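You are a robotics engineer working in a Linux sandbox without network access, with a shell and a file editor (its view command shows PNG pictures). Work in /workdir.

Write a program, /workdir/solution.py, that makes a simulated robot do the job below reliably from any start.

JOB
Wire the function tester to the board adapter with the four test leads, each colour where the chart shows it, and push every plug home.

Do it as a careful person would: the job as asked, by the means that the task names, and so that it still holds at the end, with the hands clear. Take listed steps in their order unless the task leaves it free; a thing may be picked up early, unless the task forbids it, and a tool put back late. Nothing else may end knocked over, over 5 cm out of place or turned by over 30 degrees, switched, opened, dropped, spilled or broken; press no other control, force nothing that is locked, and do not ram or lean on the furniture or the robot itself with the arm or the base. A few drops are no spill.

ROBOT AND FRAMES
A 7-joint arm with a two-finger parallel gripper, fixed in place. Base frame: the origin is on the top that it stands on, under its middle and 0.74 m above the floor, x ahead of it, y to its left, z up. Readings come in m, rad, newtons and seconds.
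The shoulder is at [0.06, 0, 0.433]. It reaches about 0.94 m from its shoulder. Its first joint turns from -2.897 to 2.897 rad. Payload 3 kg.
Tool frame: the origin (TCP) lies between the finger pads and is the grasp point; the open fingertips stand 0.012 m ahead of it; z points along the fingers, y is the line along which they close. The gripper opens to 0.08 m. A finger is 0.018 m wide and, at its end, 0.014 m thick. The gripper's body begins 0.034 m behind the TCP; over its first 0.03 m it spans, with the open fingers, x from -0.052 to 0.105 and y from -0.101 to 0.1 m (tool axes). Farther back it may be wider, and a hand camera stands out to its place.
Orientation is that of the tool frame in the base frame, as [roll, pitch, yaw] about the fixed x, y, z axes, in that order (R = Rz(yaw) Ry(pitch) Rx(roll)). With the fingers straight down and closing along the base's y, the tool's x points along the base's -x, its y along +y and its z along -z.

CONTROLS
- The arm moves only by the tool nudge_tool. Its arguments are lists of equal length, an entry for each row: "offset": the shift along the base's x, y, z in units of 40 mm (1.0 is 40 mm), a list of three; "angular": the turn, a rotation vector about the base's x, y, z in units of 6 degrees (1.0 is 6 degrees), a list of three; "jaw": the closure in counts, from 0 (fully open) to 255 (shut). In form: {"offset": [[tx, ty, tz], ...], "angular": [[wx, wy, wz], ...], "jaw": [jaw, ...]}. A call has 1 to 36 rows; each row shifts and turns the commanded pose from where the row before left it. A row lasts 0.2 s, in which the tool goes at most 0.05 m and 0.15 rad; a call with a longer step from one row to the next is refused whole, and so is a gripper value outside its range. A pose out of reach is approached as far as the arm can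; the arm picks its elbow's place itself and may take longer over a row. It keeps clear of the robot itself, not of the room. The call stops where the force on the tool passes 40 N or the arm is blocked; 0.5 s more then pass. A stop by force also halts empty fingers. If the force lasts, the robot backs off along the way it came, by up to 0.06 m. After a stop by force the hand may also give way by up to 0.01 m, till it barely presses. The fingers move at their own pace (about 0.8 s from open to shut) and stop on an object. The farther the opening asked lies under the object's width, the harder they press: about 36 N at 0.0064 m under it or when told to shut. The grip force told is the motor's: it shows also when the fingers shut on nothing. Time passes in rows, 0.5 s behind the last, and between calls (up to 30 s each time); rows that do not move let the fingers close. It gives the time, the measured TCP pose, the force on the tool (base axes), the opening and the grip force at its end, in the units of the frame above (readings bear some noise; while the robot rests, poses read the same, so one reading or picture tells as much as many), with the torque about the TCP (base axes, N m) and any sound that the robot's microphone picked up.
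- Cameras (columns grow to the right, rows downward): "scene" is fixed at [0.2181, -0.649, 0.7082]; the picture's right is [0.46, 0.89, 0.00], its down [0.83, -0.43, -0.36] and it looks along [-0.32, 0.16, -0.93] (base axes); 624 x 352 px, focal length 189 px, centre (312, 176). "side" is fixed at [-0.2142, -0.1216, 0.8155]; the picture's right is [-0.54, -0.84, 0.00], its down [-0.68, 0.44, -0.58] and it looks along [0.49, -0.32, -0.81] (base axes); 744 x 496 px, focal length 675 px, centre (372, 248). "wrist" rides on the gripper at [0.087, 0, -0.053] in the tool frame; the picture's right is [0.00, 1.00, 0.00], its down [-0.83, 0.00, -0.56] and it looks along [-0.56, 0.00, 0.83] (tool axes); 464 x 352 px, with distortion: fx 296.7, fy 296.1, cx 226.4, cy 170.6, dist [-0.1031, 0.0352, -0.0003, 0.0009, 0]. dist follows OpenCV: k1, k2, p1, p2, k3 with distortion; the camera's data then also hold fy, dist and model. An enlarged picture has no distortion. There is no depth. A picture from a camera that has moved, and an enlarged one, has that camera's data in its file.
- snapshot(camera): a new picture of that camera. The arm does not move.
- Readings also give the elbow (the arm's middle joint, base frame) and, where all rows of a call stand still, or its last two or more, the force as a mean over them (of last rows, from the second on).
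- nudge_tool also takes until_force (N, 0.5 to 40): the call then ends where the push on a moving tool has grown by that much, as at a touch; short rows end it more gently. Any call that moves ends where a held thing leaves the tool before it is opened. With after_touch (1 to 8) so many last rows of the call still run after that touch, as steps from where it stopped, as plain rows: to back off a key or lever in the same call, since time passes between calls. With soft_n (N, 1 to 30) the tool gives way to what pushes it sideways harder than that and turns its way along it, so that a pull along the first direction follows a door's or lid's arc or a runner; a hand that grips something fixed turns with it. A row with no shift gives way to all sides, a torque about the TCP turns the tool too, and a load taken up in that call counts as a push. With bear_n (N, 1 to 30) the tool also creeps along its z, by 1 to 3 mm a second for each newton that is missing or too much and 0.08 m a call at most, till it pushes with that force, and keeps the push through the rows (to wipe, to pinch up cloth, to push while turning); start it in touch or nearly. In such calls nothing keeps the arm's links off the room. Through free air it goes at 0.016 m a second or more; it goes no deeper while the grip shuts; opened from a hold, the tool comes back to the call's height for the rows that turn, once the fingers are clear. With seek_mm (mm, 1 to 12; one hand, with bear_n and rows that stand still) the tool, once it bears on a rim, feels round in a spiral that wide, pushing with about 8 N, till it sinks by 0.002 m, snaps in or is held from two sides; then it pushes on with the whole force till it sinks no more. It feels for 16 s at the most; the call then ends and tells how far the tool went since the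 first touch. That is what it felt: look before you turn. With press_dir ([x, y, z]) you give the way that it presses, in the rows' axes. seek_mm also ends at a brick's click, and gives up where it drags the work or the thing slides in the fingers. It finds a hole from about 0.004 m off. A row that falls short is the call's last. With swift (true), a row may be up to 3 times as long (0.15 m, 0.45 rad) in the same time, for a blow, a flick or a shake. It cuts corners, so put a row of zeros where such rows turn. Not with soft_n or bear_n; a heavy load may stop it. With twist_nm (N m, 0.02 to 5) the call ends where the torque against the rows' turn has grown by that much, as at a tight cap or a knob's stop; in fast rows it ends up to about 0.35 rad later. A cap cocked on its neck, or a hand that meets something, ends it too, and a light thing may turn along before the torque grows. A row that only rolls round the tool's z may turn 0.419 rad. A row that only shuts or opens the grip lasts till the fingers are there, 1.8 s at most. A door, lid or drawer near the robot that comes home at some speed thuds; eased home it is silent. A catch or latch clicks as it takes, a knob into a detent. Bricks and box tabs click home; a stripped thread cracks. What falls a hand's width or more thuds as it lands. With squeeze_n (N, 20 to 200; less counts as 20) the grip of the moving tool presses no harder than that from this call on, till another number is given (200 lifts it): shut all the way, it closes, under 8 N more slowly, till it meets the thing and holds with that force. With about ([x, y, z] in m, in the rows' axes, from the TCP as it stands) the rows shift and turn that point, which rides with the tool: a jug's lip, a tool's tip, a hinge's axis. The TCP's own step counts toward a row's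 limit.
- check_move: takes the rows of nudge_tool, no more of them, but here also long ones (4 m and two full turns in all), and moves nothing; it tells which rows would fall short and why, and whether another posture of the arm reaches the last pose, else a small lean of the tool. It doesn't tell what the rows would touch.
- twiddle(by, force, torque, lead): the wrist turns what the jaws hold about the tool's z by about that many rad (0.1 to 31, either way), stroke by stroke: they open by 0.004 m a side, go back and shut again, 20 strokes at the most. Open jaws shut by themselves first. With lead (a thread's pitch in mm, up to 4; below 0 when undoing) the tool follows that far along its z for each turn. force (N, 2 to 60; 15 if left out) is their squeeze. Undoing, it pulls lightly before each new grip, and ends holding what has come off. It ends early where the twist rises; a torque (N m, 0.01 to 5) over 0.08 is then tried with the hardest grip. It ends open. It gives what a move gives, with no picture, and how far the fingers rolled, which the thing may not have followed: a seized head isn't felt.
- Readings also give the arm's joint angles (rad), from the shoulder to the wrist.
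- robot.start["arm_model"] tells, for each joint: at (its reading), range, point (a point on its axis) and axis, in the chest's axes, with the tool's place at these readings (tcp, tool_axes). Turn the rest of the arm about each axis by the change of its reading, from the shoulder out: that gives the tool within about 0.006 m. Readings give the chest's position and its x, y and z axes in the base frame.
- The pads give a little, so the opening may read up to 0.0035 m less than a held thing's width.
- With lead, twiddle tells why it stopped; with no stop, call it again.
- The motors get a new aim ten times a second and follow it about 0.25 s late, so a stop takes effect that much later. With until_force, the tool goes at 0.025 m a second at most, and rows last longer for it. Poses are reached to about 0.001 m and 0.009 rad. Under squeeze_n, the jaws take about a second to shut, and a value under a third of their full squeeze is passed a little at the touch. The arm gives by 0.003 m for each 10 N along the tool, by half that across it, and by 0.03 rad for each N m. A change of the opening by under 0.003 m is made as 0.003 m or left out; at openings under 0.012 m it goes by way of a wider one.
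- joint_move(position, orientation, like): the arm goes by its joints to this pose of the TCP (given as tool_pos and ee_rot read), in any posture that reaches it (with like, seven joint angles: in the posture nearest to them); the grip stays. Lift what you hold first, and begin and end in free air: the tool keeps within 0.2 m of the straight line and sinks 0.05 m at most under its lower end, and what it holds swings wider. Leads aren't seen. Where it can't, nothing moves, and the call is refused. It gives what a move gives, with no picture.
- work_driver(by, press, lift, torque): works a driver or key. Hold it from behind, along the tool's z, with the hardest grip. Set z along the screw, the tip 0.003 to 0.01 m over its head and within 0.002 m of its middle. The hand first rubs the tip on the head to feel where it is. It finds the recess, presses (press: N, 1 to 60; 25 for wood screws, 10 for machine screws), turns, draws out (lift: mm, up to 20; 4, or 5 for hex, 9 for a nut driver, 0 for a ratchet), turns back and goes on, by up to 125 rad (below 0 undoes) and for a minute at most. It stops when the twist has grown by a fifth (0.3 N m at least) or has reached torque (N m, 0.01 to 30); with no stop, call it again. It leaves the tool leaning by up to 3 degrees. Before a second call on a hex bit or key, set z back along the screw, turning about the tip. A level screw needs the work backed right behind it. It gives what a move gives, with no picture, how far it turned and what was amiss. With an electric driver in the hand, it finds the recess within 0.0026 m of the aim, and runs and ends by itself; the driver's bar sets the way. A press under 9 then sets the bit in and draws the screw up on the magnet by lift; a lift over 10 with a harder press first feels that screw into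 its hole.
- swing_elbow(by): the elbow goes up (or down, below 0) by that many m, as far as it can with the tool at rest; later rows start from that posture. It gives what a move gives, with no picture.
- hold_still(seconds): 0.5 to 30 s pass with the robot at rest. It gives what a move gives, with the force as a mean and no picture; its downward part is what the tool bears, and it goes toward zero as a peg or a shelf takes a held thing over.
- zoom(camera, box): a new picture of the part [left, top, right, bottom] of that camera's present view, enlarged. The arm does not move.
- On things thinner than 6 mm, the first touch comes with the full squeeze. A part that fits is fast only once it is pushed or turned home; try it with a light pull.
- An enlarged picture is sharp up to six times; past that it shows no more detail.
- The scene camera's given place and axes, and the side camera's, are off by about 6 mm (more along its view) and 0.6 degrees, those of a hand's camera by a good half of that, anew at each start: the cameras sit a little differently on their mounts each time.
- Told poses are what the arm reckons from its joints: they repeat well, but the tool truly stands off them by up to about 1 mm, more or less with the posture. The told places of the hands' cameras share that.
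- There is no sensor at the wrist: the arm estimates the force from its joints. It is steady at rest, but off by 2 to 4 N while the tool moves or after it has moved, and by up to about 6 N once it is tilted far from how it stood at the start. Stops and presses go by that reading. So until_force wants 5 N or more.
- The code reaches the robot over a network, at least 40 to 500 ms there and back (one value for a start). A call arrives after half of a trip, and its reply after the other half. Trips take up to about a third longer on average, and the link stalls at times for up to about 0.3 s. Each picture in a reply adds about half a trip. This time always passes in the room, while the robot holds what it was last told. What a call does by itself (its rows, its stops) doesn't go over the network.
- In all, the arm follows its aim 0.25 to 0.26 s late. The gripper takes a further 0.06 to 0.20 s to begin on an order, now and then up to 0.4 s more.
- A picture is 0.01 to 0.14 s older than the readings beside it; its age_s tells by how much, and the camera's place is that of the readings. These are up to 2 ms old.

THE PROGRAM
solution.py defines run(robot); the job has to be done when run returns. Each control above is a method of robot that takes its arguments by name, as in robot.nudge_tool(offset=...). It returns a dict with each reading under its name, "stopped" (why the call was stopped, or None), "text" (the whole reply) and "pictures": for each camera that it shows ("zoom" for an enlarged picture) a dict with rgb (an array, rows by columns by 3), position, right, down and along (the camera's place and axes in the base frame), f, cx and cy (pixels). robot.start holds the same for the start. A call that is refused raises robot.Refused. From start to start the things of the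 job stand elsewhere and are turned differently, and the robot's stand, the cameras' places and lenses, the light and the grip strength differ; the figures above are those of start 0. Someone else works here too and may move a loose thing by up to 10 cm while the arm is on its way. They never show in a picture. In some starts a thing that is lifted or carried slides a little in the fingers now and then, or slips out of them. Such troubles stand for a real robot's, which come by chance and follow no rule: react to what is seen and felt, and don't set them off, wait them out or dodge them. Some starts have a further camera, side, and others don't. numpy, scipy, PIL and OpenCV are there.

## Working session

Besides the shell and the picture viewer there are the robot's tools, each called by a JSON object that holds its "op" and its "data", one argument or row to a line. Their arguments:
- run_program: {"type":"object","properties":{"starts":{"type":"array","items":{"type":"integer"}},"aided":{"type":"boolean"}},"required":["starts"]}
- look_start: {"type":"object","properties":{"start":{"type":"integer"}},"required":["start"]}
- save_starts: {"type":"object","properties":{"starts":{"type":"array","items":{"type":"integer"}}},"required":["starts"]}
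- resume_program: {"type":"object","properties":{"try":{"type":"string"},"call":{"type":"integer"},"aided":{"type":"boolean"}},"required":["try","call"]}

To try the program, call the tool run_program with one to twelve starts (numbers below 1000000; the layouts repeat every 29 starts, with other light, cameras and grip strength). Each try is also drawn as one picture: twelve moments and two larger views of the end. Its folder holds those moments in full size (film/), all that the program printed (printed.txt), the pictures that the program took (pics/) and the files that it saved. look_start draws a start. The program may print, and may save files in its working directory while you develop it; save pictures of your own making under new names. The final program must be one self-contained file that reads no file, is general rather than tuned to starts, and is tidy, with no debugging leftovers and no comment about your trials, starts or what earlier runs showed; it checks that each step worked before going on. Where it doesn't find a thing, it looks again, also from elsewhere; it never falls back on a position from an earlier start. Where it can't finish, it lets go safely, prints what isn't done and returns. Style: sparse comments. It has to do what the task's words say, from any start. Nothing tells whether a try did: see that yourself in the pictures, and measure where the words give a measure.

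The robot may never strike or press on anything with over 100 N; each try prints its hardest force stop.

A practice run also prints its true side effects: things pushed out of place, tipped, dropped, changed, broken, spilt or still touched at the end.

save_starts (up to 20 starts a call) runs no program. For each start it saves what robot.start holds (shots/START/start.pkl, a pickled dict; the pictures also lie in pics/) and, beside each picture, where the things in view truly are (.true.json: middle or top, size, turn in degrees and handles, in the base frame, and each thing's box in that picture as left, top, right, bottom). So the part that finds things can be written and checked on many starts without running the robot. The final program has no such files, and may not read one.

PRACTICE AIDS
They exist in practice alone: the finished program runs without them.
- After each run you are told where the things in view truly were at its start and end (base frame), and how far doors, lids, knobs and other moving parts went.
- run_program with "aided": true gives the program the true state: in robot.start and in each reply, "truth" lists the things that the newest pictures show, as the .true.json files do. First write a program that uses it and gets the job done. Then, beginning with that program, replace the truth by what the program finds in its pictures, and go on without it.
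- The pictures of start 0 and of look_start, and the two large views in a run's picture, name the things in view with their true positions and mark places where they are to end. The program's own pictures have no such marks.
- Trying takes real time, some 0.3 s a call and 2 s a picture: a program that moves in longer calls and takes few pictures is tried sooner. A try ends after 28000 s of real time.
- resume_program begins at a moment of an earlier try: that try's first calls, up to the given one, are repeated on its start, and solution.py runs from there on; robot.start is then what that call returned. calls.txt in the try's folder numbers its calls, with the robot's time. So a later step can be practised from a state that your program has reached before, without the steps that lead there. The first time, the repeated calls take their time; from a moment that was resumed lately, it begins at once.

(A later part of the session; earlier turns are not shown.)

View /workdir/runs/049_start516/film.png

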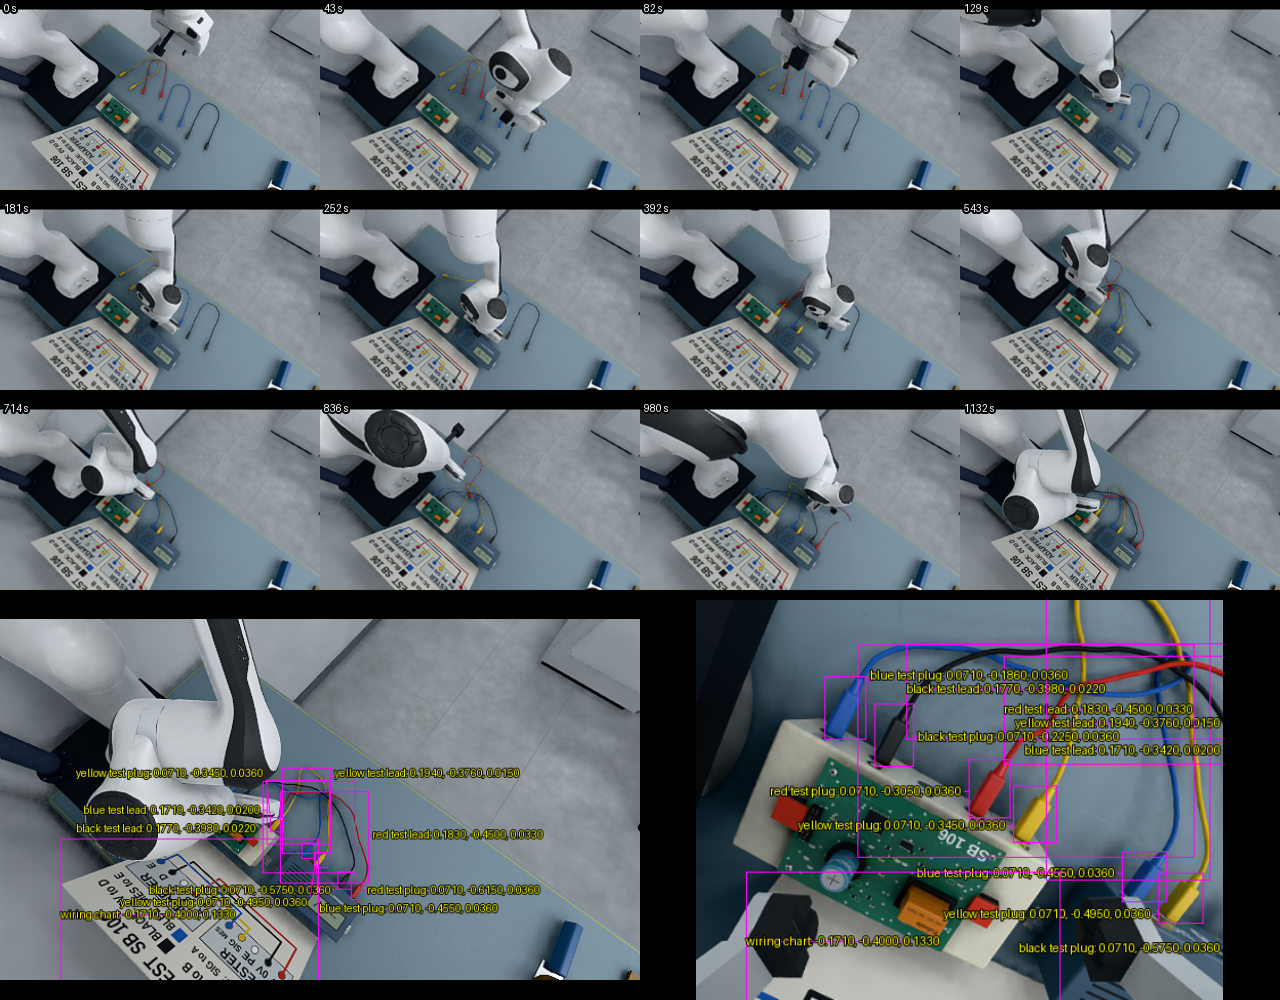

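```bash
cd /workdir; md5sum solution.py runs/049_start516/solution.py; cp solution.py dev/final_049.py; wc -l solution.py; grep -n "open(\|pickle\|truth\|TODO" solution.py; grep -n "#" solution.py | cut -c1-150
```

```text
eb33d249e4b9707b3fd85cda244742c8  solution.py
eb33d249e4b9707b3fd85cda244742c8  runs/049_start516/solution.py
1569 solution.py
20:# Sizes of the things, in m. A plug's frame has its origin at the pin's tip and x along the pin.
23:# A cable from a socket is off the bench up to HANGING before the boxes.
137:# ---------------------------------------------------------------- arm
146:# Spheres (x, y, z, radius) that fill the hand, in the tool frame.
344:# ---------------------------------------------------------------- pictures
500:    # Black with a sheen is no darker than a shadow, but greyer than the bluish mat.
543:# Points of a plug seen from above: those that should show its colour, and those that should not.
570:        evidence[..., :3] *= np.minimum(1, 2 - 2 * evidence[..., 3:])  # the hue of black is mere grain
596:        layer = np.minimum(1, self.layer(colour) * (1 if colour == "black" else 1.5))  # glare weakens a colour
669:    if grazing and colour == "blue":  # the sheen leaves only a trace of this colour
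748:# ---------------------------------------------------------------- the job
750:# A plug is gripped this far behind its tip, with the hand tilted and the TCP at one of two heights.
762:# The fingers come down `landing` before the grip and slide to it; they draw the plug forward by `draw` before lifting.
1154:        # Seen aslant, a plug that lies on a cable seems farther off than it is.
1191:        # A twisted cable may stand its plug on edge, and the fingers then hold it by its edges.
1242:        # After a miss the plug comes from higher up, so as not to sweep a cable before the socket.
1247:        # A picture may mislead the same way each time.
1412:                    # A plug that hangs over the bench's edge would catch on it unless it is lifted.
```

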